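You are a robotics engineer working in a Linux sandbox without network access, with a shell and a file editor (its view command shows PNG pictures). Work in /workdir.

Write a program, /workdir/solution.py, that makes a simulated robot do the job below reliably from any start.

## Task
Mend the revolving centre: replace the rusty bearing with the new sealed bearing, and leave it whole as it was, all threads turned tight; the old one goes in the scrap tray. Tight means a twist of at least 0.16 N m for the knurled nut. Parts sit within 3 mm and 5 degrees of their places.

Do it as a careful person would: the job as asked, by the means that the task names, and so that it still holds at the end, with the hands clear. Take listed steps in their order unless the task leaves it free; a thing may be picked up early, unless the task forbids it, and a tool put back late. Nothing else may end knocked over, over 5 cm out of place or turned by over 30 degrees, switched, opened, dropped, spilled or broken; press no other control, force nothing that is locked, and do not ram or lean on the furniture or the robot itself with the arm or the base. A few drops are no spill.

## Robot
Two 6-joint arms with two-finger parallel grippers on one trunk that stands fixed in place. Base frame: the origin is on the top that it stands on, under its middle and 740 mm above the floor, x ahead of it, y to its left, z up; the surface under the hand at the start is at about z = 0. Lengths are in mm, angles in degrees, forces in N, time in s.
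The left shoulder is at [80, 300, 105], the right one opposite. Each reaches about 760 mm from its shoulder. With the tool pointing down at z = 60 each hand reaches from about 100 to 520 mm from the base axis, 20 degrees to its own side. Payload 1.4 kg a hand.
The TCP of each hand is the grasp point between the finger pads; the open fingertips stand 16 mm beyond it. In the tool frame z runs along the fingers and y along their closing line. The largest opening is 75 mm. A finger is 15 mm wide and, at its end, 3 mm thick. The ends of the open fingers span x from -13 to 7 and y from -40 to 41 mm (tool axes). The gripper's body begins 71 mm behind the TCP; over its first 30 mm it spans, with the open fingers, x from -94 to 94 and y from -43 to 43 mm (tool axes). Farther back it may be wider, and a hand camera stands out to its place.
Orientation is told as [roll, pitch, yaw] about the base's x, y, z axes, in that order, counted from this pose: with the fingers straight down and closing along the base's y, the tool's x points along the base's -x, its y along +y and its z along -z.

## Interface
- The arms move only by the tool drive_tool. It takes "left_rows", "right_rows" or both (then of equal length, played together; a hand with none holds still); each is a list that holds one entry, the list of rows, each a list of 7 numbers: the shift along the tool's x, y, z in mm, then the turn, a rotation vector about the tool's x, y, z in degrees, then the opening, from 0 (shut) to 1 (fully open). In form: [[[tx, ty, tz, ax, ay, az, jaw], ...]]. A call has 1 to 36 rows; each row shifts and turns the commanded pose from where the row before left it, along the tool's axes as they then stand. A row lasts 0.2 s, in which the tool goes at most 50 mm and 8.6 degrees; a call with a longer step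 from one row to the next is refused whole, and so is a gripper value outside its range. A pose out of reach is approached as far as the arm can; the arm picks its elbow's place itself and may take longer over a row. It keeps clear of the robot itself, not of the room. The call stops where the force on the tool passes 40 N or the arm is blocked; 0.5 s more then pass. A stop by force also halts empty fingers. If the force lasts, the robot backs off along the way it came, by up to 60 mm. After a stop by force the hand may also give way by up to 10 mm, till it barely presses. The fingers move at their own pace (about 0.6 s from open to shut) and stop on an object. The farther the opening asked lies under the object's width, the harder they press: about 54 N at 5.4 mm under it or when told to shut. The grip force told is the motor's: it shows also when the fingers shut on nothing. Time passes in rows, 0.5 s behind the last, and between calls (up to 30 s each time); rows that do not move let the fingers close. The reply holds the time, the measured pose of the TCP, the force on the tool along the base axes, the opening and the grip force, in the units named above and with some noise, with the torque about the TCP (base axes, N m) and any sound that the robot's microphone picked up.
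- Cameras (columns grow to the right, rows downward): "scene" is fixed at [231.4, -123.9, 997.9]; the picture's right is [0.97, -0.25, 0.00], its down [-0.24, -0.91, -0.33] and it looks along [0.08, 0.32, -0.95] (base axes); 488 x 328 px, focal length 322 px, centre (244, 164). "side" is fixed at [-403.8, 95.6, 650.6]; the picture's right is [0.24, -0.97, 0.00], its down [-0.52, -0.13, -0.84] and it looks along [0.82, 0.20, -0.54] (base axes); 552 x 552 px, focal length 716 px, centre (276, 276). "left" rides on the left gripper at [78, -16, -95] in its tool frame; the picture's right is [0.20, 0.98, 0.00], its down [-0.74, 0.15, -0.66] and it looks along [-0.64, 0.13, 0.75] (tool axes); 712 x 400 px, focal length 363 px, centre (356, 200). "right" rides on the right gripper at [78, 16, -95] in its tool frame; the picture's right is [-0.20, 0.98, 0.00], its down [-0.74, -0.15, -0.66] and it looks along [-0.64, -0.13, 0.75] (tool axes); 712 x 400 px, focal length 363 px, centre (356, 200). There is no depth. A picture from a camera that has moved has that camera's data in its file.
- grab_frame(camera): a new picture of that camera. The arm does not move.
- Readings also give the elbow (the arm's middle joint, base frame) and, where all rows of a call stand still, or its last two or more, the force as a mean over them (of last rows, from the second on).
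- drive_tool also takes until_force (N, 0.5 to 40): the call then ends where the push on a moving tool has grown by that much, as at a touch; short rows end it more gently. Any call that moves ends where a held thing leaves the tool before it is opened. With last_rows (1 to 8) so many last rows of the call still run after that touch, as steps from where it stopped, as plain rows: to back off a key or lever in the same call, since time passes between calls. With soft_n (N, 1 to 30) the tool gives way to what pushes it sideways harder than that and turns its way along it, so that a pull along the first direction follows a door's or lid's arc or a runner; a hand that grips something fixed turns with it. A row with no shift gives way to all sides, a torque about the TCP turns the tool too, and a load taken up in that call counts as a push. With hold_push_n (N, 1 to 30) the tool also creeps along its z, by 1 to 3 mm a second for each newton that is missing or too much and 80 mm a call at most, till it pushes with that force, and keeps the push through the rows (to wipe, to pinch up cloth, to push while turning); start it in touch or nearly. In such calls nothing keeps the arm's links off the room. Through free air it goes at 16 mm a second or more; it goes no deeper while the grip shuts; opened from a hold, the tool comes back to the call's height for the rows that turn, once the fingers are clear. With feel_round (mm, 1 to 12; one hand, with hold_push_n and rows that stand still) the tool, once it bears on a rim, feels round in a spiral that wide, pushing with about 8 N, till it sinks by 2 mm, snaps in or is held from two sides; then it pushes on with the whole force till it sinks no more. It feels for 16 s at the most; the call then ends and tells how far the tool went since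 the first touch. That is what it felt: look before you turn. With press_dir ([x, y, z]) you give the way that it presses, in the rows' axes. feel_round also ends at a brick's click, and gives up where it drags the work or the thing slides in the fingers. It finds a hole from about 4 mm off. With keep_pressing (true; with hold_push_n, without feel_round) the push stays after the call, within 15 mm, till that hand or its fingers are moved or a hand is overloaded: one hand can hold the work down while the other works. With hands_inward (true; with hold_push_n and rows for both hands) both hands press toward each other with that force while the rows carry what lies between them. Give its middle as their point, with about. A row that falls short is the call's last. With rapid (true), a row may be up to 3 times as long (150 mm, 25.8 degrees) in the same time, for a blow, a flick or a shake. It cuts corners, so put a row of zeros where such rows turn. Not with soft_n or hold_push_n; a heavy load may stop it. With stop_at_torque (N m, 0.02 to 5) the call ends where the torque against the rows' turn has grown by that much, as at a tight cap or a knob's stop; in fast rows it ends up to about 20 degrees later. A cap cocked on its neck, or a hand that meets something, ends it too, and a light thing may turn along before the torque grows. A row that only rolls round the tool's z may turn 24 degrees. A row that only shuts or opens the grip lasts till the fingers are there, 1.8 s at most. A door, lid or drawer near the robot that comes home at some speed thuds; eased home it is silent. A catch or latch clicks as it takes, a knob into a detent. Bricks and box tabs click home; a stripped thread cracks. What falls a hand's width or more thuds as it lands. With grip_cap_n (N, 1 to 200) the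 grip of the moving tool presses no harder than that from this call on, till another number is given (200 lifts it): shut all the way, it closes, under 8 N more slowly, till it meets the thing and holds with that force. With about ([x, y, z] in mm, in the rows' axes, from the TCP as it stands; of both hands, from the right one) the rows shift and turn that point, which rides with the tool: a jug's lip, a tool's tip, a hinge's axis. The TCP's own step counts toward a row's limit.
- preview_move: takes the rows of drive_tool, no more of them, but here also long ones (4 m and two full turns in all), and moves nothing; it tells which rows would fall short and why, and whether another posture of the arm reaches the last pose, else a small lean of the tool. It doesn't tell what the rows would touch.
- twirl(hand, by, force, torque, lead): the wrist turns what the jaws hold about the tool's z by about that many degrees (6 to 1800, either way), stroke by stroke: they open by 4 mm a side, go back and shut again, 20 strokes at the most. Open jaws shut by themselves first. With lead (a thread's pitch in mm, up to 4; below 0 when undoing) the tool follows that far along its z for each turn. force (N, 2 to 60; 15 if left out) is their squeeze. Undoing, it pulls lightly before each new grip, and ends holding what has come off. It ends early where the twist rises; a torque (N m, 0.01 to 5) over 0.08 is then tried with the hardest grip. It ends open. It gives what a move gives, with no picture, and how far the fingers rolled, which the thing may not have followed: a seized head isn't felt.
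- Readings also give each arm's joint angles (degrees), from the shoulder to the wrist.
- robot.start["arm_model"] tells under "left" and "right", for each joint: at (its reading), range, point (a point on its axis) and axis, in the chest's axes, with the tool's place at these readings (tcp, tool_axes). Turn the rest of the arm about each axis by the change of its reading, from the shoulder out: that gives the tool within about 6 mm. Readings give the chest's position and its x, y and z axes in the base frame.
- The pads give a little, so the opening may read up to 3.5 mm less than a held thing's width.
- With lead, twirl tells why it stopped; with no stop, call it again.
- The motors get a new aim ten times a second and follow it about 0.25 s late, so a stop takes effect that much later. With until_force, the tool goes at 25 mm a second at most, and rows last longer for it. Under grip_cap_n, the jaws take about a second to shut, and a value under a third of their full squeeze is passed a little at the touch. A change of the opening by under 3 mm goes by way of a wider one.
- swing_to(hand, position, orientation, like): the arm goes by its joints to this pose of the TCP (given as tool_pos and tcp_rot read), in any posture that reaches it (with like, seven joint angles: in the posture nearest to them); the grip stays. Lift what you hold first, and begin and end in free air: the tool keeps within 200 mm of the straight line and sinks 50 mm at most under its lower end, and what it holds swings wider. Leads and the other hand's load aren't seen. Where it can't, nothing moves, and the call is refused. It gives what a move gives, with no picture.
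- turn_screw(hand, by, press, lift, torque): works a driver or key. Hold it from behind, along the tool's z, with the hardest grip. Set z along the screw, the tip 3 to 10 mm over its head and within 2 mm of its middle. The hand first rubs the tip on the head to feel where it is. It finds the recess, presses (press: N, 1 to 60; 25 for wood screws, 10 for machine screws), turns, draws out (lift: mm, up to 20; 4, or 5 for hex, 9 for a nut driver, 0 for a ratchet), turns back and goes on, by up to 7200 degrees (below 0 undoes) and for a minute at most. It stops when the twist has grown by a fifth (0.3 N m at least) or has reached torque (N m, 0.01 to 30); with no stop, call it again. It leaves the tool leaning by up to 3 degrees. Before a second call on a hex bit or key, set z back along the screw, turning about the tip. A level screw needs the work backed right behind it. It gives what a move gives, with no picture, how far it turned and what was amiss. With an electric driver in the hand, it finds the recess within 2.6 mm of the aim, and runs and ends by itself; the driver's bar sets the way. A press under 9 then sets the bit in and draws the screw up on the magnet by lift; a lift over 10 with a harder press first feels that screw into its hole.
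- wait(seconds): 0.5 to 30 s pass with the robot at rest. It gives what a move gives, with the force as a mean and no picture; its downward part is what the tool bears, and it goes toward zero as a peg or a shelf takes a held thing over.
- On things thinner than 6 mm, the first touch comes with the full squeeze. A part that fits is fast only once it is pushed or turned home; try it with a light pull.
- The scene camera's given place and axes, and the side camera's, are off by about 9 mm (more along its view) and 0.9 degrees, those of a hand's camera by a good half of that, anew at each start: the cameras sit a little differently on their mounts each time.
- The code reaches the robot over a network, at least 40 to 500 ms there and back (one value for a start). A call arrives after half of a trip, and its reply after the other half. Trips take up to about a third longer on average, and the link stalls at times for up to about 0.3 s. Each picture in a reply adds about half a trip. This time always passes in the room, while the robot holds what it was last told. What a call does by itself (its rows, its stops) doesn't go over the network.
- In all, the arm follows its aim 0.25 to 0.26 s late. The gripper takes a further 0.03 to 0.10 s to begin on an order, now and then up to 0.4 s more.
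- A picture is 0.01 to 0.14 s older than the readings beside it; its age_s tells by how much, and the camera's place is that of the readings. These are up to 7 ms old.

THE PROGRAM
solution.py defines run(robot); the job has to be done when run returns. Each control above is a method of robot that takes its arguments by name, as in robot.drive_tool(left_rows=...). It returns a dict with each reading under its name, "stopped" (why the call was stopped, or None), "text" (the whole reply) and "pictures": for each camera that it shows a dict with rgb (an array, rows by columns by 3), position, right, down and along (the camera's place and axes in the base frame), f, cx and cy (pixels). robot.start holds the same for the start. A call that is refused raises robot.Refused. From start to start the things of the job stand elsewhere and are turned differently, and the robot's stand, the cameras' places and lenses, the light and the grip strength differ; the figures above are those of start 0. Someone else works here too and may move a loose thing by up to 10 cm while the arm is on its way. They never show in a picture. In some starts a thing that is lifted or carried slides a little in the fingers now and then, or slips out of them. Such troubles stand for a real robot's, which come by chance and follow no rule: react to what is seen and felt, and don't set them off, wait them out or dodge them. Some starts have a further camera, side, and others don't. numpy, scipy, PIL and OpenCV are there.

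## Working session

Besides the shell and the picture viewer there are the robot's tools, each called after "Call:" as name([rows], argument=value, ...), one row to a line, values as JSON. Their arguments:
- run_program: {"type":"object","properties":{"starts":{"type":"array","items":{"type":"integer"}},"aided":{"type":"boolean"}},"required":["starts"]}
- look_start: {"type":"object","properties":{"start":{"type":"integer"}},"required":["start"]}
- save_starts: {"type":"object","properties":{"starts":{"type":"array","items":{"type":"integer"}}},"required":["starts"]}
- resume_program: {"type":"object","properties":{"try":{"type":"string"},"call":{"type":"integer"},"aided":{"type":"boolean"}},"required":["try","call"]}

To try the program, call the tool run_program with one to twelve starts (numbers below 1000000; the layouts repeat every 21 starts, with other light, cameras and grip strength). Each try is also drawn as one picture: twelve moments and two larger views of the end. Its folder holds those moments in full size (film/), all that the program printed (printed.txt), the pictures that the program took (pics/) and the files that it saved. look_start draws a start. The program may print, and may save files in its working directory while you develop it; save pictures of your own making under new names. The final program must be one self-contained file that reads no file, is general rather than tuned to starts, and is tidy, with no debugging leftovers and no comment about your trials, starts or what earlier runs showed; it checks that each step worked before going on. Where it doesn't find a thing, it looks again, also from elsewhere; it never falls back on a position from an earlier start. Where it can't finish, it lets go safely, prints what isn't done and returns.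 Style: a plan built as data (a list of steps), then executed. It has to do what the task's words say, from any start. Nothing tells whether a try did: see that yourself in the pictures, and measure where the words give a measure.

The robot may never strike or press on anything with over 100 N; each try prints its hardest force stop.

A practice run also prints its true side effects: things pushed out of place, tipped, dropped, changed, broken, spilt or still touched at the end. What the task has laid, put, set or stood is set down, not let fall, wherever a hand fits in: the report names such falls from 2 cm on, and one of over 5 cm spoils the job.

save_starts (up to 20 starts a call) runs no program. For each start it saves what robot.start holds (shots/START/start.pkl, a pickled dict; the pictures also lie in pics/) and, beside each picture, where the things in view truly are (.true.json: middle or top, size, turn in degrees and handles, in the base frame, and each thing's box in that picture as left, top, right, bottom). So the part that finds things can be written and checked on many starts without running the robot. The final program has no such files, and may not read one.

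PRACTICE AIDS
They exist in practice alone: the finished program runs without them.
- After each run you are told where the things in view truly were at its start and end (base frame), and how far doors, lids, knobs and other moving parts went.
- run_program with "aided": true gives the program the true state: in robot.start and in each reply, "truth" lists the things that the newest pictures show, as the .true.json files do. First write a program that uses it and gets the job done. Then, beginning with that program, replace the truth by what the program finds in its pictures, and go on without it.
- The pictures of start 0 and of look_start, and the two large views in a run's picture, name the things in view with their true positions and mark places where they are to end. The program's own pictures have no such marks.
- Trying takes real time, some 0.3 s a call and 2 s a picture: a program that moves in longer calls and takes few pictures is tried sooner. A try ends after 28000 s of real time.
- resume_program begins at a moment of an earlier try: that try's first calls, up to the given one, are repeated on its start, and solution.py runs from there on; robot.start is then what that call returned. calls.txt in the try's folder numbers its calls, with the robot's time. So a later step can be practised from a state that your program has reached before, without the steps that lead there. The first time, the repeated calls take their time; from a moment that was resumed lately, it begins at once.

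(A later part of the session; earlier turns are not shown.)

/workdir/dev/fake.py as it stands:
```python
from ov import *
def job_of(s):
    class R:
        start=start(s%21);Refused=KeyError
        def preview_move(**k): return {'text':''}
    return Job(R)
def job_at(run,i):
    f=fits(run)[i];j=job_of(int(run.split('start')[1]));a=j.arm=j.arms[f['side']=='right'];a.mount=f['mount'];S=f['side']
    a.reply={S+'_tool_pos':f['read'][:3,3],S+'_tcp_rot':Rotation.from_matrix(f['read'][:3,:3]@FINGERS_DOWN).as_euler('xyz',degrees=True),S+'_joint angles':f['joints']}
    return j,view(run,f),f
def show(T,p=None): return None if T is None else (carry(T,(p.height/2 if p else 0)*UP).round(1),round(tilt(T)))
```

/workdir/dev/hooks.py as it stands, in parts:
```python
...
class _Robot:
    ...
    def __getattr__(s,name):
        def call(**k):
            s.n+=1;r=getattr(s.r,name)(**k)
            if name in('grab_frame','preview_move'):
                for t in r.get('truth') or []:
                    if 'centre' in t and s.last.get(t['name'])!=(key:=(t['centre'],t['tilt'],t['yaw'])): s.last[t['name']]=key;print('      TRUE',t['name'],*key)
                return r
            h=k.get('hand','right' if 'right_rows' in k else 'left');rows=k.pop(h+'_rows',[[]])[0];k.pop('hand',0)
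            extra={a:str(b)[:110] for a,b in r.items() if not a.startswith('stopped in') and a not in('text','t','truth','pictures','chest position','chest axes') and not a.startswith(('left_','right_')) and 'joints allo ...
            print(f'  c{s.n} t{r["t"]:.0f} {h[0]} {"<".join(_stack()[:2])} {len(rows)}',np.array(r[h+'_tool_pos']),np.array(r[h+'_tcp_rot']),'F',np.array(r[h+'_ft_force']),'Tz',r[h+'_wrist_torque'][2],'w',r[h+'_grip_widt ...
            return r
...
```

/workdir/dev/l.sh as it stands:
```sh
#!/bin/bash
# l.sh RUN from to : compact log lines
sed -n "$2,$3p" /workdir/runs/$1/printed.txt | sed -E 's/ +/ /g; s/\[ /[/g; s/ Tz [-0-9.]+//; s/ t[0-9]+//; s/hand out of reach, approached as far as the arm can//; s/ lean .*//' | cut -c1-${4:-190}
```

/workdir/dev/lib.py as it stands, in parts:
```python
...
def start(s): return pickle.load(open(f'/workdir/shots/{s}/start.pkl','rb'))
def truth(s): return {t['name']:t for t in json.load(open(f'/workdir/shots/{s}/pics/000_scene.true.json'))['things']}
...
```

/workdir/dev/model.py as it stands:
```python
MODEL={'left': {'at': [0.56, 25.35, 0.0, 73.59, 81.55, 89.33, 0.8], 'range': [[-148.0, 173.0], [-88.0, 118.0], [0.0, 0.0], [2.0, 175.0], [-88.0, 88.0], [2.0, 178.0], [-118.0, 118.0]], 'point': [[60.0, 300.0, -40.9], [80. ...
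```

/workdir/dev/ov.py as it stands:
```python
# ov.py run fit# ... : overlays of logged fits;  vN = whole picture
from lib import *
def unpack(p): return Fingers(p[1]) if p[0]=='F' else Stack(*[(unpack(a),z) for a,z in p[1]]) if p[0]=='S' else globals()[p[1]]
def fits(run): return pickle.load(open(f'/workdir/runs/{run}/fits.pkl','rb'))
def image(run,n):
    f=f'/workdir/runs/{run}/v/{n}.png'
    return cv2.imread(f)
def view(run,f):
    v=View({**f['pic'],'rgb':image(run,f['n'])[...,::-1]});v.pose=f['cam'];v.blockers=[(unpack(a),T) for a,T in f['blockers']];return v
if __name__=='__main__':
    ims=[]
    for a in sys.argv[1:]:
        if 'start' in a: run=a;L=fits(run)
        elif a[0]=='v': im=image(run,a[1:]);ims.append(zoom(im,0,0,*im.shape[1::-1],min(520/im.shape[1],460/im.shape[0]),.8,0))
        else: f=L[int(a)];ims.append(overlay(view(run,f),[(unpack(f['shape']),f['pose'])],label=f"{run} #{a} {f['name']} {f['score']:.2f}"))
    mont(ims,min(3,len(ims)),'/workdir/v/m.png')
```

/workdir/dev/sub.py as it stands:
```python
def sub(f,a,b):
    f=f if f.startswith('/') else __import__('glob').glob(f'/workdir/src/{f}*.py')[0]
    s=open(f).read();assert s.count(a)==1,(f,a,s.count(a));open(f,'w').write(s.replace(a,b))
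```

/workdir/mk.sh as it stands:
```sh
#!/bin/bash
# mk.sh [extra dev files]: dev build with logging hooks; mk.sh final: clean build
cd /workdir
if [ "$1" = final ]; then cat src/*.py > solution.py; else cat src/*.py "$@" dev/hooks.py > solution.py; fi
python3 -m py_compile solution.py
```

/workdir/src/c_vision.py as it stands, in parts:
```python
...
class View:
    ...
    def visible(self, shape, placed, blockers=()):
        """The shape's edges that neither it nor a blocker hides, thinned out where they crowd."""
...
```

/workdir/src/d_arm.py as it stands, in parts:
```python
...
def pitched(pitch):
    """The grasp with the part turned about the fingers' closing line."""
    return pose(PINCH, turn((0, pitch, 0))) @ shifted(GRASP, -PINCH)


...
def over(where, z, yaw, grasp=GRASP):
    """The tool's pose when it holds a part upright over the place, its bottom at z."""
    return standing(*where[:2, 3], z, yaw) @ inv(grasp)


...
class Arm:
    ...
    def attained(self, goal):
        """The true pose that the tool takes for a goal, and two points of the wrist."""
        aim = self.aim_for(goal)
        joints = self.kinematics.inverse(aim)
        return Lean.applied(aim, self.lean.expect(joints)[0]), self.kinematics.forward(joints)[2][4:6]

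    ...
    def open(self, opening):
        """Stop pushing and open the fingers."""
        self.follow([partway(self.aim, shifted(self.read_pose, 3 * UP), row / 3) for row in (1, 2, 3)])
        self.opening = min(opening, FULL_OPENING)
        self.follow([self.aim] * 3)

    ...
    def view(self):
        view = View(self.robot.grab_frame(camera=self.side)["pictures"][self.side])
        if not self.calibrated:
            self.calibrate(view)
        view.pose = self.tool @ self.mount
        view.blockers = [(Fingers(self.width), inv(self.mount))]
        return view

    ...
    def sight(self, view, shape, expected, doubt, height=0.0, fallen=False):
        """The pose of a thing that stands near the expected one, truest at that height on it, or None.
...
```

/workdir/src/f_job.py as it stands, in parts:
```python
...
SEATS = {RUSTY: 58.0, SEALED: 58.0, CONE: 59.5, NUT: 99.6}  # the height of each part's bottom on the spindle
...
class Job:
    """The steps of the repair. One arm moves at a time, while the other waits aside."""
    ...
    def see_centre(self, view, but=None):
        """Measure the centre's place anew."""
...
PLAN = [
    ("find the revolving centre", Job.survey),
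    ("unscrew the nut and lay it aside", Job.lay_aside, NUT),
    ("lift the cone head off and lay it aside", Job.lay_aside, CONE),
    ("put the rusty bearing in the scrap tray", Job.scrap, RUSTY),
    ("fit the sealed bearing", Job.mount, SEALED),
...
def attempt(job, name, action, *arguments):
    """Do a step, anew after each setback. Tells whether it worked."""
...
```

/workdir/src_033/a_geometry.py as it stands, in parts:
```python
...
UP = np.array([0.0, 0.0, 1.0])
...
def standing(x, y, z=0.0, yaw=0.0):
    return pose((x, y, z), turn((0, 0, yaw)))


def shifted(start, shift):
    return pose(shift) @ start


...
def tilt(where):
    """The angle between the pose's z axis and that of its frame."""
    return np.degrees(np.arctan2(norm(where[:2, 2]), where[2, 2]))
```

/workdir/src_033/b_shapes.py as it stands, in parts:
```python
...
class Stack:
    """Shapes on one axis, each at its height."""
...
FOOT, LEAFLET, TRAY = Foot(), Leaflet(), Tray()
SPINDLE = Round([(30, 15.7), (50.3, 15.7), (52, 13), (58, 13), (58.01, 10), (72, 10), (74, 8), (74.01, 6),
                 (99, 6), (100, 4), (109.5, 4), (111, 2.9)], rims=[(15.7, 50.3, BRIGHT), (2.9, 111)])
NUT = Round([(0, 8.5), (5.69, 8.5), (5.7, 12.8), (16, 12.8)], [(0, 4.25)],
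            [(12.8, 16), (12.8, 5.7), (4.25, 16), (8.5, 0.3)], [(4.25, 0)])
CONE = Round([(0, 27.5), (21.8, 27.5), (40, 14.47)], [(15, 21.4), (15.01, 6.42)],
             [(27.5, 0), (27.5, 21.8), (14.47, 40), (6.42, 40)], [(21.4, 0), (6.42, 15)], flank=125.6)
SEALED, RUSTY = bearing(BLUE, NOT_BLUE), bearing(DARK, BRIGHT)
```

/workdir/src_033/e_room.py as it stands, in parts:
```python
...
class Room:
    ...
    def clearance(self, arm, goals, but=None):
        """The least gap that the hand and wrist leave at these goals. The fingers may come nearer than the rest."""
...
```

```bash
cd /workdir && dev/l.sh 033_start128 450 512 170 | grep -v "^ sight"; echo; dev/l.sh 033_start135 440 500 170 | grep -v "^ sight"; cat dev/ins.py
```

```text
 TRUE knurled nut [270.0, 254.0, 142.0] 0 58.0
 fit#95 v64 view NUT 0.73 g [-0.1 0.1 0.5 0.1 -0.1] held [-0.4 0. 20.3] [0.1 -0.5 -0. ]
 fit#96 v64 sight FOOT+SPINDLE+SEALED+CONE 0.72 g [0.3 -0.4 -0.4 1. -1.4 -0.3] 
 held_offset [5.1 4.7 132.7]
 c303 l settle<mount 17 [266.2 249.5 131.8] [2.3 0.6 76.8] F [-1.2 0.8 -0.8] w 24.9 40.7 
 c304 l settle<mount 16 [266.8 249.6 131.8] [2. 0.8 77.1] F [-0.7 0.2 -1.5] w 24.9 41.4 
 c305 l settle<mount 16 [267.6 249.3 133.6] [1.7 0.8 76.9] F [0.3 1. -0.7] w 24.9 41.7 
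 TRUE knurled nut [267.0, 249.0, 125.0] 1 57.0
 fit#97 v65 view NUT 0.72 g [-0.1 0.1 0.5 0.1 -0.1] held [-0.2 0. 20.2] [0.1 -0.5 -0. ]
 fit#98 v65 sight FOOT+SPINDLE+SEALED+CONE 0.77 g [-0. -0.8 -0.5 0.1 0.4 0.1] 
 held_offset [1.4 -0.4 116.5]
 c307 l settle<mount 16 [266.9 249. 133.5] [1.9 0.9 76.8] F [0.2 0.9 -0.2] w 24.9 41.2 
 TRUE knurled nut [266.0, 249.0, 125.0] 1 57.0
 fit#99 v66 view NUT 0.68 g [-0.1 0.1 0.5 0.1 -0.1] held [-0.3 0. 20.2] [0.1 -0.4 -0. ]
 fit#100 v66 sight FOOT+SPINDLE+SEALED+CONE 0.72 g [0.3 -0.8 -0.4 0.2 -0.2 0. ] 
 held_offset [0.4 -0.4 116.5]
 c309 l ease<lower 5 [267.8 249.2 132. ] [1.8 0.8 76.8] F [0.6 0.5 1. ] w 24.9 41.2 
 c310 l ease<lower 5 [268.5 248.7 127.9] [1.6 0.8 76.6] F [1.2 -0.4 1.8] w 24.9 41.4 
 c311 l ease<lower 5 [268.2 248.7 126.1] [0.9 0.7 76.7] F [0.8 -0.2 4.9] w 24.9 40.7 
 c312 l ease<lower 5 [268.1 248.7 126. ] [0.2 0.9 76.8] F [-0.2 0.7 9. ] w 24.9 41.3 
 TRUE knurled nut [267.0, 248.0, 118.0] 1 57.0
 fit#101 v67 view NUT 0.57 g [-0.1 0.1 0.5 0.2 -0.1] held [-0.2 0. 20.2] [0.2 -0.4 -0. ]
 fit#102 v67 sight FOOT+SPINDLE+SEALED+CONE 0.76 g [0.3 -1.1 0. 0.2 0.3 0.1] 
 held_offset [1.9 -1.5 109.5]
 c314 l ease<mount 17 [266.6 249.7 152.1] [1.5 1. 76.9] F [-1.9 -0.1 -2.5] w 24.9 41.0 
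Setback in 'put the nut on its thread': the part catches on the spindle.
 c315 l travel<mount 5 [266.8 249.5 152.1] [1.4 0.9 76.8] F [-0.3 0.2 -1. ] w 24.9 41.2 
 TRUE knurled nut [265.0, 249.0, 144.0] 1 57.0
 fit#103 v68 view NUT 0.70 g [-0.1 0.1 0.5 0.2 -0.1] held [-0.2 -0. 20.2] [0.2 -0.4 -0. ]
 fit#104 v68 sight FOOT+SPINDLE+SEALED+CONE 0.69 g [-0.2 -0.4 -0.6 -0. -0.3 -0. ] 
 held_offset [0.3 -0.1 135. ]
 c317 l settle<mount 17 [266.3 250. 134.2] [2.1 0.9 76.7] F [1.3 -0.4 -0.2] w 24.9 41.1 
 TRUE knurled nut [265.0, 249.0, 126.0] 1 57.0
 fit#105 v69 view NUT 0.70 g [-0.1 0.1 0.5 0.1 -0.1] held [-0.2 0. 20.2] [0.1 -0.5 -0. ]
 fit#106 v69 sight FOOT+SPINDLE+SEALED+CONE 0.75 g [-0. -0.7 -0.4 0. 0.2 0. ] 
 held_offset [-0.4 0. 117.2]
 c319 l ease<lower 5 [267. 249.8 130.8] [1.9 0.9 76.5] F [1.5 -0.8 1.1] w 24.9 41.3 
 c320 l ease<lower 5 [266.2 250.1 125.6] [2. 0.9 76.4] F [0.9 0.1 0.3] w 24.9 41.2 
 c321 l ease<lower 5 [266.2 250.4 123.2] [1.8 0.8 76.3] F [1.9 0.7 3.9] w 24.9 41.0 
 c322 l ease<lower 5 [266.3 250.8 123. ] [1.3 0.7 76.4] F [1.2 -0.2 7.1] w 24.9 42.0 
 TRUE knurled nut [265.0, 250.0, 115.0] 0 56.0
 fit#107 v70 view NUT 0.63 g [0.1 0. 0.3 0.1 -0.1] held [0.2 -0. 19.7] [0.1 -0.4 -0. ]
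 fit#108 v70 sight FOOT+SPINDLE+SEALED+CONE 0.78 g [0.6 -1. -0.3 0.1 0.2 0. ] 
 held_offset [-0.2 0.1 106.5]
 c324 l swing<mount 24 [265.6 252.3 122.4] [-1.4 1.2 -101. ] F [0.6 0.2 1.5] w 24.9 40.7 
 c325 l ease<comes_off 12 [264.4 253.1 123.1] [-2.5 0.9 -101.8] F [-2.7 3.4 -11.8] w 24.9 41.3 
 c326 l open<let_go 3 [265.1 253.3 123. ] [-2.4 1. -101.8] F [0.2 0.6 -4.8] w 24.9 41.3 
 c327 l open<let_go 3 [264.9 253. 123.1] [-2.4 1. -101.9] F [0.3 -0.3 -1.8] w 45.7 0.0 
 TRUE knurled nut [265.0, 250.0, 114.0] 0 -122.0
 fit#109 v71 sight FOOT+SPINDLE+SEALED+CONE 0.80 g [0.3 -0.4 0.1 -0.6 1.7 0.1] 
 fit#110 v71 sight_on_spindle NUT 0.73 g [1.2 -0.7 -0.1 0. 0. ] 
Done: put the nut on its thread.
 c329 l rise<look_at 3 [265.4 252.7 146.9] [-2.1 0.9 -101.9] F [0.6 -0.1 -2.4] w 45.7 0.1 
 c330 l travel<look_at 14 [242.5 260.1 152.1] [0.3 2. -14.2] F [-1.5 0.8 -0.9] w 74.8 0.0 
 fit#111 v72 sight FOOT+SPINDLE+SEALED+CONE 0.82 g [0.4 0.5 0.2 0.2 -0.7 -0.1] 

 TRUE knurled nut [217.0, 300.0, 146.0] 6 62.0
 fit#90 v60 view NUT 0.67 g [-0.1 0.9 0.8 0.1 -0.2] held [-0.3 0.6 21. ] [0.1 -0.8 -0. ]
 fit#91 v60 sight FOOT+SPINDLE+SEALED+CONE 0.80 g [-0.1 0.2 0. 0.8 -0.4 0.1] 
 held_offset [2.2 3. 135.5]
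 c298 l settle<mount 17 [216.9 301.3 133.4] [1.7 0.1 90.5] F [-0.1 -0.5 -0.7] w 24.4 42.7 
 c299 l settle<mount 16 [216.8 299.4 133.8] [2.2 0.1 89.9] F [-1.4 -0.4 -1. ] w 24.4 42.5 
 c300 l settle<mount 16 [217.8 301.2 135.4] [1.5 0. 90.6] F [0. -1.6 -0.2] w 24.4 42.8 
 TRUE knurled nut [217.0, 298.0, 128.0] 1 63.0
 fit#92 v61 view NUT 0.67 g [0.1 0.8 0.6 0.3 -0.1] held [0.2 0.5 20.6] [0.3 -0.4 -0. ]
 fit#93 v61 sight FOOT+SPINDLE+SEALED+CONE 0.75 g [-0.3 0.1 0.2 -0.5 -0. -0.1] 
 held_offset [1.9 0.6 117.8]
 c302 l settle<mount 16 [216.1 300.2 133.8] [1.9 -0.4 90.3] F [0. -0.7 -1.1] w 24.4 42.7 
 TRUE knurled nut [216.0, 297.0, 126.0] 1 62.0
 fit#94 v62 view NUT 0.69 g [0. 1. 0.7 0.3 -0.2] held [-0.1 0.6 20.8] [0.3 -0.5 -0. ]
 fit#95 v62 sight FOOT+SPINDLE+SEALED+CONE 0.82 g [-0.2 0. 0.2 -0. 0.2 0. ] 
 held_offset [0. -0.4 115.9]
 c304 l ease<lower 4 [216.6 300.4 131.5] [1.8 -0.5 90.2] F [1.1 -0.7 -0.6] w 24.4 42.4 
 c305 l ease<lower 5 [218.4 303. 128. ] [1.7 -0.5 90.8] F [1.1 -0.8 1.5] w 24.4 41.9 
 c306 l ease<lower 5 [218. 302.4 126.1] [1.2 -0.6 90.4] F [1.2 0.3 5.4] w 24.4 42.6 
 c307 l ease<lower 5 [218. 302.3 125.9] [0.6 -0.6 90.4] F [0.5 1.5 10.3] w 24.4 42.6 
 TRUE knurled nut [217.0, 300.0, 118.0] 1 63.0
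 fit#96 v63 view NUT 0.65 g [0.2 0.7 0.5 0.2 -0.1] held [0.5 0.5 20.3] [0.2 -0.1 -0. ]
 fit#97 v63 sight FOOT+SPINDLE+SEALED+CONE 0.83 g [-0.2 -0.1 0.5 0.2 -0.3 -0.1] 
 held_offset [2.1 1.7 108.8]
 c309 l ease<mount 17 [215.9 300.9 151.4] [-3.9 -0.7 90.6] F [0.7 -0.6 -0.2] w 24.4 42.0 
Setback in 'put the nut on its thread': the part catches on the spindle.
 c310 l travel<mount 5 [215.8 300.5 150.9] [-3.6 -0.7 90.3] F [0.2 0.6 -0.7] w 24.4 42.7 
 TRUE knurled nut [216.0, 298.0, 143.0] 5 63.0
 fit#98 v64 view NUT 0.67 g [0. 0.9 0.7 0.2 -0.2] held [-0. 0.5 20.8] [0.2 -0.6 -0. ]
 fit#99 v64 sight FOOT+SPINDLE+SEALED+CONE 0.76 g [-0.7 0.1 0.1 0. -0.1 0. ] 
 held_offset [1.2 0.6 133.3]
 c312 l settle<mount 17 [216.4 299.9 134.3] [2. -0.1 89.7] F [1.2 1.3 0.4] w 24.4 42.3 
 TRUE knurled nut [216.0, 297.0, 126.0] 1 62.0
 fit#100 v65 view NUT 0.67 g [0. 0.9 0.7 0.2 -0.2] held [-0.1 0.6 20.8] [0.2 -0.6 -0. ]
 fit#101 v65 sight FOOT+SPINDLE+SEALED+CONE 0.82 g [-0.2 0.1 0.3 -0.3 0. -0. ] 
 held_offset [0.4 -0.4 116.6]
 c314 l ease<lower 5 [217.7 300. 133.7] [1.6 -0.2 89.8] F [-0.5 -0.5 0.2] w 24.4 42.0 
 c315 l ease<lower 5 [216.5 300.4 128.6] [1.8 -0.2 90. ] F [0.8 0.6 0.4] w 24.4 42.8 
 c316 l ease<lower 5 [217.1 300.6 126.4] [1.5 -0.3 90. ] F [1.6 0.9 3.8] w 24.4 42.3 
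 c317 l ease<lower 5 [217. 300.2 126.1] [0.8 -0.5 89.9] F [-0.5 3.5 10.8] w 24.4 42.6 
 TRUE knurled nut [216.0, 298.0, 118.0] 1 62.0
 fit#102 v66 view NUT 0.65 g [0.1 0.9 0.7 0.2 -0.2] held [0.1 0.5 20.7] [0.2 -0.5 -0. ]
 fit#103 v66 sight FOOT+SPINDLE+SEALED+CONE 0.83 g [-0. -0.1 0.3 0.2 0. -0. ] 
 held_offset [1.1 -0.1 108.5]
 c319 l swing<mount 24 [216. 301. 124.5] [-0.1 1.9 -87.4] F [0.8 -1.4 0.5] w 24.4 42.6 
 c320 l ease<comes_off 11 [215. 301.3 125.6] [-2.1 1.7 -87.6] F [-1.1 2.5 -14.4] w 24.4 42.3 
 c321 l open<let_go 3 [215.5 301.9 125.3] [-2. 1.6 -87.4] F [-1. 0.4 -5.5] w 24.4 42.8 
 c322 l open<let_go 3 [215.8 301.5 125.1] [-1.9 1.6 -87.4] F [0. -0.1 -0.7] w 45.5 0.2 
 TRUE knurled nut [215.0, 300.0, 115.0] 0 -115.0
 fit#104 v67 sight FOOT+SPINDLE+SEALED+CONE 0.84 g [-0.5 -0.1 -0. -0.1 1.5 0.1] 
 fit#105 v67 sight_on_spindle NUT 0.59 g [-0.9 -0.6 -0.1 0. 0. ] 
Done: put the nut on its thread.
 c324 l rise<look_at 3 [214. 301.6 149.2] [3.5 0.6 -87.4] F [-0.1 0.4 -2.6] w 45.5 0.0 
import glob,re,sys,collections,numpy as np
from scipy.spatial.transform import Rotation as R
np.set_printoptions(precision=1,suppress=True,linewidth=200)
vec=lambda s:np.array(s.split(),float)
H=collections.defaultdict(list)
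for d in sorted(glob.glob(f'/workdir/runs/{sys.argv[1]}_start*')):
    L=[l for l in open(d+'/printed.txt').read().split('\n') if l];st=None;part=None
    for i,l in enumerate(L):
        if m:=re.search(r'fit#\d+ v\d+ view (\w+)',l): part=m[1]
        if m:=re.match(r'  c\d+ t\d+ . (\S+) \d+ \[(.*?)\] \[(.*?)\]',l):
            p=vec(m[2])+R.from_euler('xyz',vec(m[3]),degrees=True).apply((0,0,-19))
            if m[1]=='settle<mount': st=[p]
            elif m[1]=='ease<lower' and st: st.append(p)
            else: st=None
        if m:=re.search(r'held_offset +\[(.*?)\]',l):
            o=vec(m[1])
            if st and len(st)>1:
                u=st[0][:2]-(60,300);u/=np.linalg.norm(u);B=np.array([u,(-u[1],u[0])])
                bad=any('Setback' in x for x in L[i+1:i+14])
                row=np.r_[B@o0[:2],B@(st[1]-st[0])[:2],B@(st[2]-st[0])[:2],B@o[:2],np.linalg.norm(o[:2]),o[2]]
                if bad: print(d[14:],part,row)
                else: H[part].append(row)
            o0=o
print('cols: offset before(r,t) drift1 drift2 offset after, norm, z')
for k,v in H.items(): v=np.array(v);print(k,len(v),'\n mean',v.mean(0),'\n sd  ',v.std(0),'\n min ',v.min(0),'\n max ',v.max(0))
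```

```bash
cd /workdir && cat dev/e11.py | cut -c1-250; sed -n 140,152p runs/033_start127/calls.txt | cut -c1-120
```

```text
def run(robot):
    robot.start['arm_model']=MODEL
    robot.start['pictures']=robot.grab_frame(camera='right')['pictures']
    a=Arm(robot,'right');T=a.read_pose;out=turn(a.azimuth(T)*UP)[:,0]
    for name,d in dict(up=UP,out=out,outup=out+UP,inn=-out,down=-UP,side=np.cross(UP,out),side2=-np.cross(UP,out)).items():
        for step in(5,12,30):
            print(name,step,robot.preview_move(**a.rows([shifted(T,d*step*k) for k in(1,2,3)]))['text'][:230])
    try: a.follow([shifted(T,out*20),shifted(T,out*20+15*UP)])
    except Setback: print(a.reply['text'][:300])
    a.move(over(T,TRAVEL,a.yaw))
140 436.9 s grab_frame
141 443.2 s drive_tool
142 443.6 s grab_frame
143 448.4 s drive_tool
144 455.7 s drive_tool
145 457.7 s drive_tool
146 459.1 s drive_tool
147 461.1 s drive_tool
148 462.0 s preview_move
149 466.1 s drive_tool
150 466.5 s grab_frame
151 471.5 s drive_tool
152 471.8 s grab_frame
```

```bash
cd /workdir && python3 - <<'E'
p='dev/hooks.py';s=open(p).read()
s=s.replace("            s.n+=1;r=getattr(s.r,name)(**k)\n","            if _time.process_time()>900: raise RuntimeError('cpu guard')\n            s.n+=1;r=getattr(s.r,name)(**k)\n")
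open(p,'w').write(s)
E
cat > dev/e13.py <<'E'

def run(robot):
    robot.start['arm_model']=MODEL
    robot.start['pictures']={c:robot.grab_frame(camera=c)['pictures'][c] for c in('left','right','scene')}
    job=Job(robot);c=standing(361.5,200.6,0,51)
    for p in(FOOT,SPINDLE,RUSTY): job.places[p]=shifted(c,SEATS.get(p,0)*UP)
    job.places.update({NUT:standing(299,331),SEALED:standing(229,244),TRAY:standing(460,441,0,-143),LEAFLET:standing(609,56,0,-148)})
    job.fallen.add(CONE)
    for step in PLAN[2:3]: attempt(job,*step)
E
./mk.sh dev/model.py dev/e13.py; cat dev/d21.py
```

```text
from fake import *
j=job_of(12);t=truth(12);P=j.places;w=lambda n:standing(*t[n]['centre'][:2],0,t[n]['yaw'])
P[FOOT]=P[SPINDLE]=w('cone head');a=j.arm=j.arms[0]
for where in(standing(59,214),standing(93,256),standing(130,250)):
  print(where[:2,3])
  for turned in(-60,-45,-30,0,30,45,60):
    print(turned,*['|'+' '.join(f"{max(j.room.clearance(a,[g:=over(where,z,a.azimuth(where)+turned,pitched(p))]),-99):.0f}" for z in(136,85,50,0)) for p in(-13,-26,-39)])
```

Call:
resume_program(try="033_start127", call=149, aided=true)

```text
start 127: the program ran to its end; ended at 589 s after 43 calls; force stops 0; side effects: none; picture: runs/034_start127/film.png
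truly, at the start (base frame, mm): sealed bearing middle [229.0, 244.0, 8.0], turned 72.0 degrees; cone head middle [364.0, 202.0, 79.0], turned -135.0 degrees; knurled nut middle [364.0, 202.0, 108.0], turned -135.0 degrees; scrap top [460.0, 441.0, 4.0], turned -143.0 degrees; scrap tray middle [460.0, 441.0, 15.0], turned -143.0 degrees; leaflet middle [609.0, 56.0, 133.0], turned -148.0 degrees
truly, at the end (base frame, mm): sealed bearing middle [229.0, 244.0, 8.0], turned 72.0 degrees; cone head middle [348.0, 192.0, 102.0], turned -122.0 degrees; knurled nut middle [299.0, 331.0, 8.0], turned -4.0 degrees; rusty bearing middle [364.0, 202.0, 66.0], turned -137.0 degrees; scrap top [460.0, 441.0, 4.0], turned -143.0 degrees; leaflet middle [609.0, 56.0, 133.0], turned -148.0 degrees; scrap tray middle [460.0, 441.0, 15.0], turned -143.0 degrees
```

```bash
cd /workdir; dev/l.sh 034_start127 1 100 190 | grep -v "^$"
```

```text
 TRUE sealed bearing [229.0, 244.0, 8.0] 0 72.0
 TRUE cone head [348.0, 192.0, 102.0] 44 -122.0
 TRUE knurled nut [299.0, 331.0, 8.0] 0 -4.0
 TRUE rusty bearing [364.0, 202.0, 66.0] 0 -137.0
 TRUE scrap tray [460.0, 441.0, 15.0] 0 -143.0
 TRUE leaflet [609.0, 56.0, 133.0] 0 -148.0
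 c4 l travel<look_at 6 [338.5 204.3 156. ] [-1. -1.3 -18.7] F [-4.1 1.1 -3.2] w 74.9 0.1 
 fit#0 v3 calibrate Fingers 0.88 g [1.1 0. 0.9 -0.4 0.1 1. ] 
 fit#1 v3 sight FOOT+SPINDLE+RUSTY 0.64 g [0.4 -0.4 0.1 1.2 1.4 0.2] 
 sight [363.8 203.4 0. ]@52 grasp at [339.2 204.2 138.6]
 fit#2 v3 sight_on_spindle CONE 0.83 g [-1. 0.4 1.4 -0.4 -2.1] 
 c6 l travel<pick_up 11 [354. 197.7 154.1] [-0.7 1.3 39.5] F [2.7 -1.1 1.4] w 74.9 0.1 
 c7 l settle<close_on 17 [352. 199.1 136.5] [-0.6 1.9 40.6] F [0.4 0. -0.1] w 74.9 0.0 
 fit#3 v4 sight FOOT+SPINDLE+RUSTY 0.47 g [0.6 -0.4 -0.4 -1.3 -0. 2.3] 
 sight None grasp at [352. 199. 118.3]
 fit#4 v4 sight FOOT+SPINDLE+RUSTY 0.43 g [0.5 -0. -0.6 -0.4 -0. 2.3] 
 sight None grasp at [352. 199. 118.3]
Setback in 'lift the cone head off and lay it aside': the centre isn't seen.
 c9 l rise<look_at 2 [351.9 198.8 150.2] [-0.8 1.7 40.5] F [-0.8 0.1 -2.4] w 74.9 0.1 
 c10 l travel<look_at 11 [339.7 207.1 155.8] [-1.8 -0.3 -16.6] F [-1.1 1. -0.4] w 74.9 0.0 
 fit#5 v5 sight FOOT+SPINDLE+RUSTY 0.63 g [0.7 0. 0.3 -0.5 -0.5 -0.1] 
 sight [362.9 202.3 0. ]@51 grasp at [340. 207. 138.5]
 fit#6 v5 sight_on_spindle CONE 0.83 g [-0.2 -0.6 0. 0. -0. ] 
 c12 l travel<pick_up 11 [354.4 193.4 155.2] [-1.1 1.5 39.7] F [3.2 -1.8 1.1] w 74.9 0.0 
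 c13 l settle<close_on 17 [352.5 195.6 137.8] [-0.7 1.9 40.7] F [0.1 -0.2 1.1] w 74.9 0.1 
 fit#7 v6 sight FOOT+SPINDLE+RUSTY 0.52 g [0. 0.6 -0. 1.2 0.5 0.1] 
 sight [365.4 203.4 0. ]@52 grasp at [352.4 195.5 119.6]
 fit#8 v6 sight_on_spindle CONE 0.87 g [1.1 0.3 0. 0. 0. ] 
 c15 l settle<close_on 18 [354.6 195.2 105.9] [-1. 1.4 40.8] F [-0.9 0.7 -1.5] w 74.9 0.0 
 c16 l settle<close_on 16 [357.1 196.1 106.9] [-1.2 1.2 40.9] F [1. 0.2 0.1] w 74.9 0.2 
 fit#9 v7 sight FOOT+SPINDLE+RUSTY 0.40 g [0.9 -0.2 -0.1 0.1 -0.6 -0.1] 
 sight None grasp at [357.3 196.1 88.7]
 fit#10 v7 sight FOOT+SPINDLE+RUSTY 0.40 g [0.7 -0.2 -0.1 0. -0.2 -0.1] 
 sight None grasp at [357.3 196.1 88.7]
Setback in 'lift the cone head off and lay it aside': the centre isn't seen.
 c18 l rise<look_at 5 [358.3 196. 154.9] [-1.7 0.8 40.9] F [-3.7 1.5 -2.7] w 74.9 0.1 
 c19 l travel<look_at 11 [345.2 209.5 153.9] [-1.7 -0.1 -16.7] F [0.4 0.7 0. ] w 74.9 0.0 
 fit#11 v8 sight FOOT+SPINDLE+RUSTY 0.63 g [0.5 -0.2 0.2 -1.1 -0.7 -0.1] 
 sight [363.1 201.8 0. ]@51 grasp at [345.4 209.5 136.7]
 fit#12 v8 sight_on_spindle CONE 0.85 g [-1.1 -0.5 -0. -0. -0. ] 
 c21 l travel<pick_up 11 [355.5 194.4 149.9] [0.1 2.2 40.2] F [4.5 -1. 1.4] w 74.9 0.0 
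 c22 l settle<close_on 17 [354.5 197.1 135.3] [-0.2 2. 41.1] F [2.2 0.2 -0.1] w 74.9 0.1 
 fit#13 v9 sight FOOT+SPINDLE+RUSTY 0.36 g [0.2 0.2 -0.2 0.3 -0.6 0. ] 
 sight None grasp at [354.3 197.2 117.1]
 fit#14 v9 sight FOOT+SPINDLE+RUSTY 0.37 g [0.1 0. -0.3 0.1 -0.2 0. ] 
 sight None grasp at [354.3 197.2 117.1]
Setback in 'lift the cone head off and lay it aside': the centre isn't seen.
 c24 l rise<look_at 2 [355.4 196.8 150.7] [-0.6 1.7 41.1] F [-0.9 -0.5 -1.7] w 74.9 0.1 
 c25 l travel<look_at 11 [340.6 206.3 156.5] [-1.8 -0.5 -17.4] F [-1.7 0.7 -0.7] w 74.9 0.2 
 fit#15 v10 sight FOOT+SPINDLE+RUSTY 0.64 g [0.5 0.1 0.2 -0.6 0.3 0. ] 
 sight [362. 202.3 0. ]@52 grasp at [340.9 206.2 139.3]
 fit#16 v10 sight_on_spindle CONE 0.84 g [-0.2 0.2 -0. 0. 0. ] 
 c27 l travel<pick_up 11 [354.7 193.4 154.3] [-0.7 1.6 40. ] F [4.1 -1.3 1.3] w 74.9 0.2 
 c28 l settle<close_on 17 [352.8 196. 139.5] [-0.6 1.8 41. ] F [1.4 0. 0.5] w 74.9 0.0 
 fit#17 v11 sight FOOT+SPINDLE+RUSTY 0.39 g [0.4 0.3 -0.4 0.6 -0.9 0.1] 
 sight None grasp at [352.7 196. 121.3]
 fit#18 v11 sight FOOT+SPINDLE+RUSTY 0.36 g [0.1 0. -0.4 0.2 -0.2 0. ] 
 sight None grasp at [352.7 196. 121.3]
Setback in 'lift the cone head off and lay it aside': the centre isn't seen.
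 c30 l rise<look_at 2 [353.9 195.9 150.9] [-1. 1.5 41. ] F [-1.4 1.2 -1.9] w 74.9 0.1 
 c31 l travel<look_at 11 [340. 206.5 156.4] [-1.8 -0.7 -17.1] F [-0.5 0.6 0.7] w 74.9 0.1 
 fit#19 v12 sight FOOT+SPINDLE+RUSTY 0.69 g [0.1 0.1 -0.1 0.3 -0.1 -0. ] 
 sight [362.5 202.1 0. ]@51 grasp at [340.3 206.4 139.2]
 fit#20 v12 sight_on_spindle CONE 0.85 g [0.1 -0.1 0. -0. 0. ] 
 c33 l travel<pick_up 11 [354.3 193.7 153.5] [-0.7 1.7 39.7] F [1.8 -1.3 1.7] w 74.9 0.1 
 c34 l settle<close_on 17 [352.4 196.2 139.1] [-0.8 1.6 40.9] F [0.2 0.2 0.6] w 74.9 0.0 
 fit#21 v13 sight FOOT+SPINDLE+RUSTY 0.50 g [-0.2 0.6 -0.2 1.5 0.4 0.1] 
 sight [365.6 202.9 0. ]@52 grasp at [352.4 196.2 120.9]
 fit#22 v13 sight_on_spindle CONE 0.84 g [1.2 0.1 0. 0. 0. ] 
 c36 l settle<close_on 18 [356.3 195.8 106.2] [-1.1 1.2 40.9] F [-0.9 -0.2 0.2] w 74.9 0.0 
 fit#23 v14 sight FOOT+SPINDLE+RUSTY 0.40 g [0.1 -0.4 -0.1 -0.1 -0.7 -0.1] 
 sight None grasp at [356.4 195.8 88. ]
 fit#24 v14 sight FOOT+SPINDLE+RUSTY 0.40 g [-0.1 -0.2 -0.1 -0. -0.2 -0.1] 
 sight None grasp at [356.4 195.8 88. ]
Setback in 'lift the cone head off and lay it aside': the centre isn't seen.
 c38 l rise<look_at 5 [357.3 196. 152.6] [-1.5 0.9 41. ] F [-2.5 0.1 -2.4] w 74.9 0.2 
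 c39 l travel<look_at 11 [345.2 206.8 155.4] [-1.7 -0.4 -16.9] F [0.2 1.6 0.2] w 74.9 0.0 
 fit#25 v15 sight FOOT+SPINDLE+RUSTY 0.61 g [1. -0. 0.1 -1.8 -0.3 -0.1] 
 sight [362. 202. 0.]@51 grasp at [345.4 206.8 138.3]
 fit#26 v15 sight_on_spindle CONE 0.86 g [-1.3 -0.3 -0. -0. -0. ] 
 c41 l travel<pick_up 11 [354.3 194.7 151.5] [-0.2 1.9 40.5] F [3.7 -1.5 1.2] w 74.9 0.1 
 c42 l settle<close_on 17 [351.9 195.6 136.8] [-0.4 2. 41.5] F [-1.3 0.6 -1.6] w 74.9 0.1 
 fit#27 v16 sight FOOT+SPINDLE+RUSTY 0.38 g [0.2 0.2 -0.2 0.7 -0.4 0.1] 
 sight None grasp at [351.7 195.6 118.5]
 fit#28 v16 sight FOOT+SPINDLE+RUSTY 0.37 g [0.1 0. -0.2 0.2 -0.1 0.1] 
 sight None grasp at [351.7 195.6 118.5]
Setback in 'lift the cone head off and lay it aside': the centre isn't seen.
cpu 33 views 16
```

```bash
cd /workdir/dev && python3 ov.py 034_start127 v4 v7 v9 3 9 13 && cat > d32.py <<'E'
from fake import *
run='034_start127';L=fits(run);T=None
for i,f in enumerate(L):
    if f['name']=='CONE': T=f['cam']@f['pose'];C=f['cam']@L[i-1]['pose']
    if 'FOOT' in f['name'] and T is not None and L[i-1]['n']!=f['n']:
        j,v,f=job_at(run,i);v.blockers[-1]=(CONE,inv(v.pose)@T)
        sc=[];g=v.find
        v.find=lambda *a,**k:(r:=g(*a,**k),sc.append(r))[0]
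        r=j.arm.sight(v,Stack((FOOT,0),(SPINDLE,0),(RUSTY,58)),C,2,90)
        print(i,'%.2f %.2f'%(f['score'],sc[0].score),show(r),len(v.visible(Stack((FOOT,0),(SPINDLE,0),(RUSTY,58)),sc[0].pose,v.blockers)))
E
python3 d32.py
```

```text
3 0.47 0.68 (array([365.1, 203.2,  -0. ]), 0) 87
5 0.63 0.72 (array([363.5, 202.5,  -0. ]), 0) 127
7 0.52 0.53 (array([364.4, 202.8,   0. ]), 0) 86
9 0.40 0.67 (array([364.9, 203.9,   0. ]), 0) 92
11 0.63 0.78 (array([363.1, 202.2,   0. ]), 0) 132
13 0.36 0.64 (array([364.1, 202.2,   0. ]), 0) 89
15 0.64 0.75 (array([363.1, 201.8,   0. ]), 0) 131
17 0.39 0.64 (array([364. , 202.9,  -0. ]), 0) 88
19 0.69 0.72 (array([362.7, 202.2,  -0. ]), 0) 128
21 0.50 0.63 (array([364.3, 202.3,   0. ]), 0) 89
23 0.40 0.68 (array([364.2, 204.4,   0. ]), 0) 90
25 0.61 0.77 (array([362.1, 202.5,   0. ]), 0) 136
27 0.38 0.65 (array([361.3, 201.7,   0. ]), 0) 84
```

View /workdir/v/m.png

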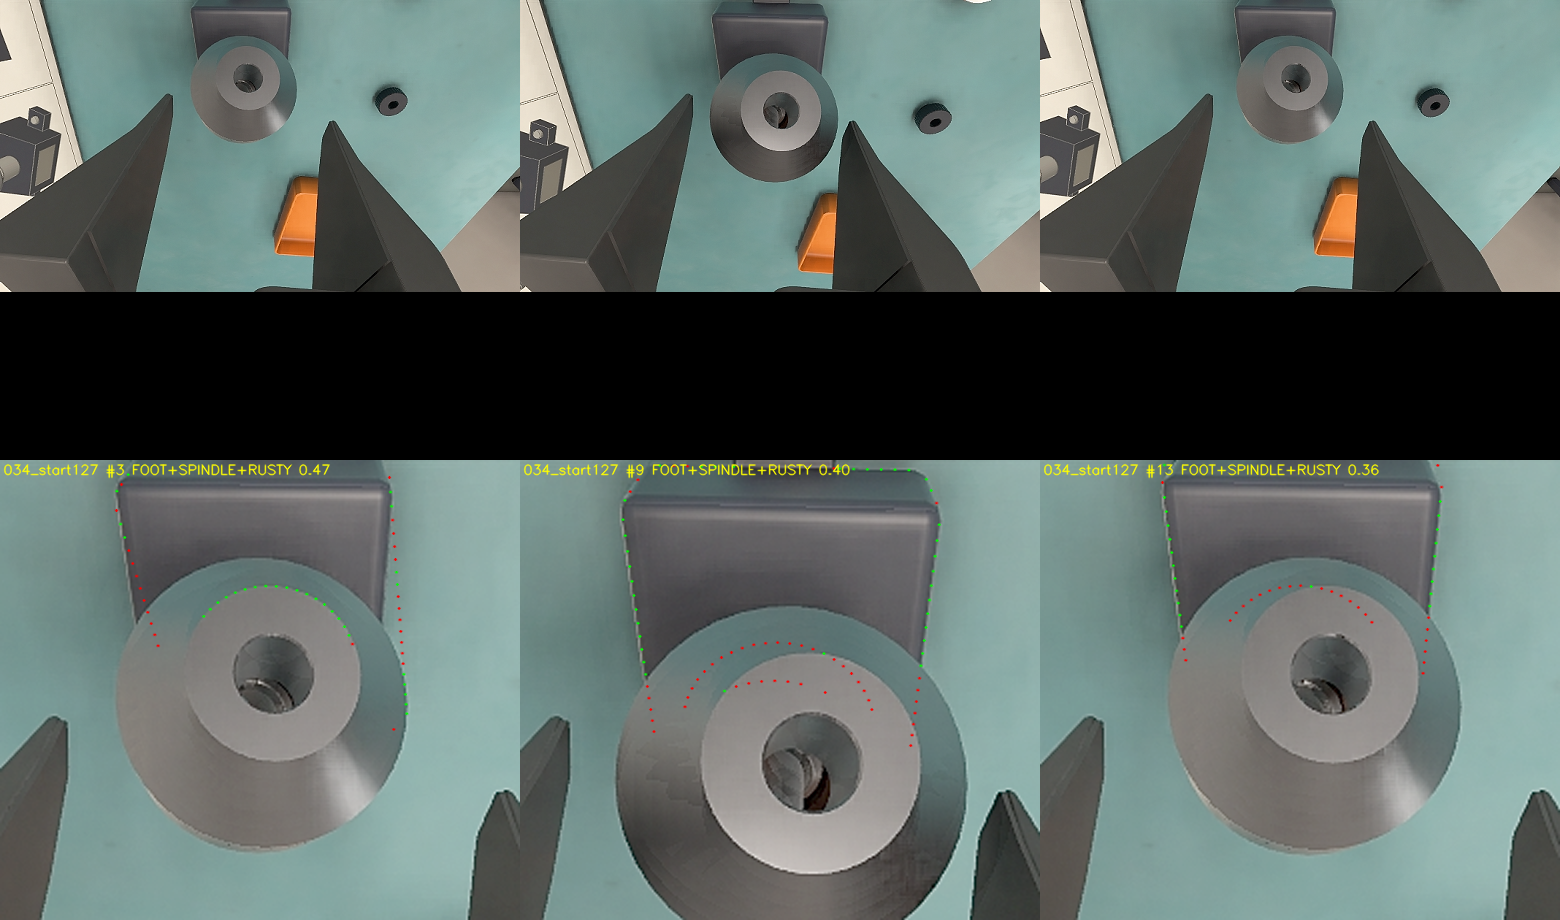

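```bash
cd /workdir/dev && cat > ed.py <<'E'
from sub import sub
sub('f_','''            view.blockers.append((part, inv(view.pose) @ shifted(self.places[FOOT], self.places[part][2, 3] * UP)))
            self.see_centre(view, but=part)
''','''            view.blockers.append((part, inv(view.pose) @ self.places[part]))
            with suppress(Setback):
                self.see_centre(view, but=part)
''')
E
python3 ed.py && cd .. && ./mk.sh dev/model.py dev/e13.py && cd dev && cat > d33.py <<'E'
from fake import *
j=job_of(12);t=truth(12);P=j.places;w=lambda n:standing(*t[n]['centre'][:2],0,t[n]['yaw'])
P[FOOT]=P[SPINDLE]=w('cone head');a=j.arm=j.arms[0]
at=lambda r:a.root@standing(0,0,0,-70)@standing(r,0)
def c(r,z,turned,p):
    g=over(at(r),z,-70+turned,pitched(p));x=j.room.clearance(a,[g])
    return '  -  ' if x<-99 else f"{x:2.0f}/{tilt(inv(g)@a.attained(g)[0]):<2.0f}"
for turned in(-60,-45,-30,0,30,45,60):
  for p in(0,-13,-26,-39,13):
    print(f'{turned:3} {p:3} top',*[c(r,136,turned,p) for r in(85,100,118,135,150)],'| r85',*[c(85,z,turned,p) for z in(110,85,50,0)],'| r70',*[c(70,z,turned,p) for z in(85,50,0)])
E
python3 d33.py
```

```text
-60   0 top   -     -   82/10 59/5  49/2  | r85 67/14 51/0  19/0   7/0  | r70 51/0  16/0   0/0 
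-60 -13 top   -     -   91/27 45/16 23/12 | r85   -   46/0  20/0  14/0  | r70   -   15/0  -0/0 
-60 -26 top   -     -     -   65/33 16/22 | r85   -   36/7  19/0  14/0  | r70   -   14/0  -0/0 
-60 -39 top   -     -     -     -     -   | r85   -     -   -7/0  -7/0  | r70   -    9/0  -0/0 
-60  13 top 86/22 85/14 96/6  102/1  94/0  | r85 68/10 50/0  19/0   1/0  | r70 46/6  15/0  -3/0 
-45   0 top   -   93/16 74/8  62/4  52/1  | r85 72/7  51/0  24/0  19/0  | r70 51/0  16/0   7/0 
-45 -13 top   -     -   69/22 40/16 26/12 | r85   -   40/0  25/0  21/0  | r70 49/1  17/0   9/0 
-45 -26 top   -     -     -   40/30 13/25 | r85   -   21/6   9/0   9/0  | r70   -   19/0   9/0 
-45 -39 top   -     -     -     -   18/39 | r85   -   36/24 -29/0  -29/0  | r70   -   -17/0  -17/0 
-45  13 top 92/16 97/7  100/0  101/0  95/0  | r85 74/1  50/0  24/0  11/0  | r70 50/0  15/0  -0/0 
-30   0 top 79/50 97/14 80/7  68/3  59/1  | r85 74/4  55/0  31/0  31/0  | r70 51/0  21/0  18/0 
-30 -13 top   -   92/34 64/20 50/16 42/14 | r85 69/20 50/0  31/0  31/0  | r70 52/0  21/0  18/0 
-30 -26 top   -     -   71/37 36/29 25/25 | r85   -   29/7  23/0  23/0  | r70 48/16 22/0  18/0 
-30 -39 top   -     -     -   43/46 16/40 | r85   -   27/23 -6/0  -6/0  | r70   -   -3/0  -3/0 
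-30  13 top 95/12 100/3  109/0  98/0  84/0  | r85 75/0  55/0  32/0  21/0  | r70 50/0  20/0  11/0 
  0   0 top 100/20 95/12 71/6  60/2  52/0  | r85 80/2  63/0  42/0  42/0  | r70 53/0  29/0  28/0 
  0 -13 top 99/36 98/26 74/20 61/16 54/14 | r85 79/18 64/0  42/0  42/0  | r70 54/0  29/0  27/0 
  0 -26 top 100/50 104/42 77/34 63/30 55/28 | r85 78/32 64/7  41/0  37/0  | r70 53/14 30/0  27/0 
  0 -39 top   -   104/56 80/48 64/44 56/42 | r85 77/48 63/22 41/0  15/0  | r70 54/30 31/0  15/0 
  0  13 top 100/6  95/0  80/0  67/0  61/0  | r85 80/0  63/0  43/0  23/0  | r70 53/0  28/0  19/0 
 30   0 top 80/50 98/14 104/7  92/3  83/1  | r85 74/4  57/0  32/0  31/0  | r70 51/0  22/0  19/0 
 30 -13 top   -   93/34 108/20 102/16 94/14 | r85 69/20 57/0  33/0  32/0  | r70 52/0  23/0  18/0 
 30 -26 top   -     -   94/37 106/29 103/25 | r85   -   56/7  34/0  32/0  | r70 48/16 24/0  18/0 
 30 -39 top   -     -     -   93/46 104/40 | r85   -   53/23 35/0  15/0  | r70   -   25/0  15/0 
 30  13 top 95/12 101/3  98/0  89/0  82/0  | r85 75/0  56/0  33/0  21/0  | r70 50/0  22/0  11/0 
 45   0 top   -   93/16 104/8  98/4  90/1  | r85 72/7  51/0  26/0  19/0  | r70 51/0  16/0   7/0 
 45 -13 top   -     -   93/22 105/16 104/12 | r85   -   52/0  26/0  23/0  | r70 48/1  17/0   9/0 
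 45 -26 top   -     -     -   87/30 99/25 | r85   -   43/6  27/0  15/0  | r70   -   19/0   9/0 
 45 -39 top   -     -     -     -   82/39 | r85   -   28/24 28/0   4/0  | r70   -   20/0  -6/0 
 45  13 top 92/16 97/7  101/0  89/0  80/0  | r85 74/1  50/0  25/0  12/0  | r70 50/0  16/0   0/0 
 60   0 top   -     -   97/10 111/5  103/2  | r85 67/14 51/0  20/0   8/0  | r70 51/0  16/0   2/0 
 60 -13 top   -     -   75/27 87/16 101/12 | r85   -   42/0  13/0   2/0  | r70   -   11/0  -1/0 
 60 -26 top   -     -     -   60/33 81/22 | r85   -   15/7   8/0  -1/0  | r70   -   -6/0  -12/0 
 60 -39 top   -     -     -     -     -   | r85   -     -    2/0  -15/0  | r70   -   -9/0  -15/0 
 60  13 top 87/22 92/14 99/6  93/1  86/0  | r85 68/10 50/0  20/0   2/0  | r70 46/6  15/0  -2/0 
```

Call:
resume_program(try="033_start127", call=149, aided=true)

```text
start 127: the program ran to its end; ended at 893 s after 118 calls; force stops 0; side effects: none; picture: runs/035_start127/film.png
truly, at the start (base frame, mm): sealed bearing middle [229.0, 244.0, 8.0], turned 72.0 degrees; cone head middle [364.0, 202.0, 79.0], turned -135.0 degrees; knurled nut middle [364.0, 202.0, 108.0], turned -135.0 degrees; scrap top [460.0, 441.0, 4.0], turned -143.0 degrees; scrap tray middle [460.0, 441.0, 15.0], turned -143.0 degrees; leaflet middle [609.0, 56.0, 133.0], turned -148.0 degrees
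truly, at the end (base frame, mm): sealed bearing middle [229.0, 244.0, 8.0], turned 72.0 degrees; cone head middle [289.0, 73.0, 20.0], turned 123.0 degrees; knurled nut middle [299.0, 331.0, 8.0], turned -4.0 degrees; rusty bearing middle [364.0, 202.0, 66.0], turned -137.0 degrees; scrap top [460.0, 441.0, 4.0], turned -143.0 degrees; leaflet middle [609.0, 56.0, 133.0], turned -148.0 degrees; scrap tray middle [460.0, 441.0, 15.0], turned -143.0 degrees
```

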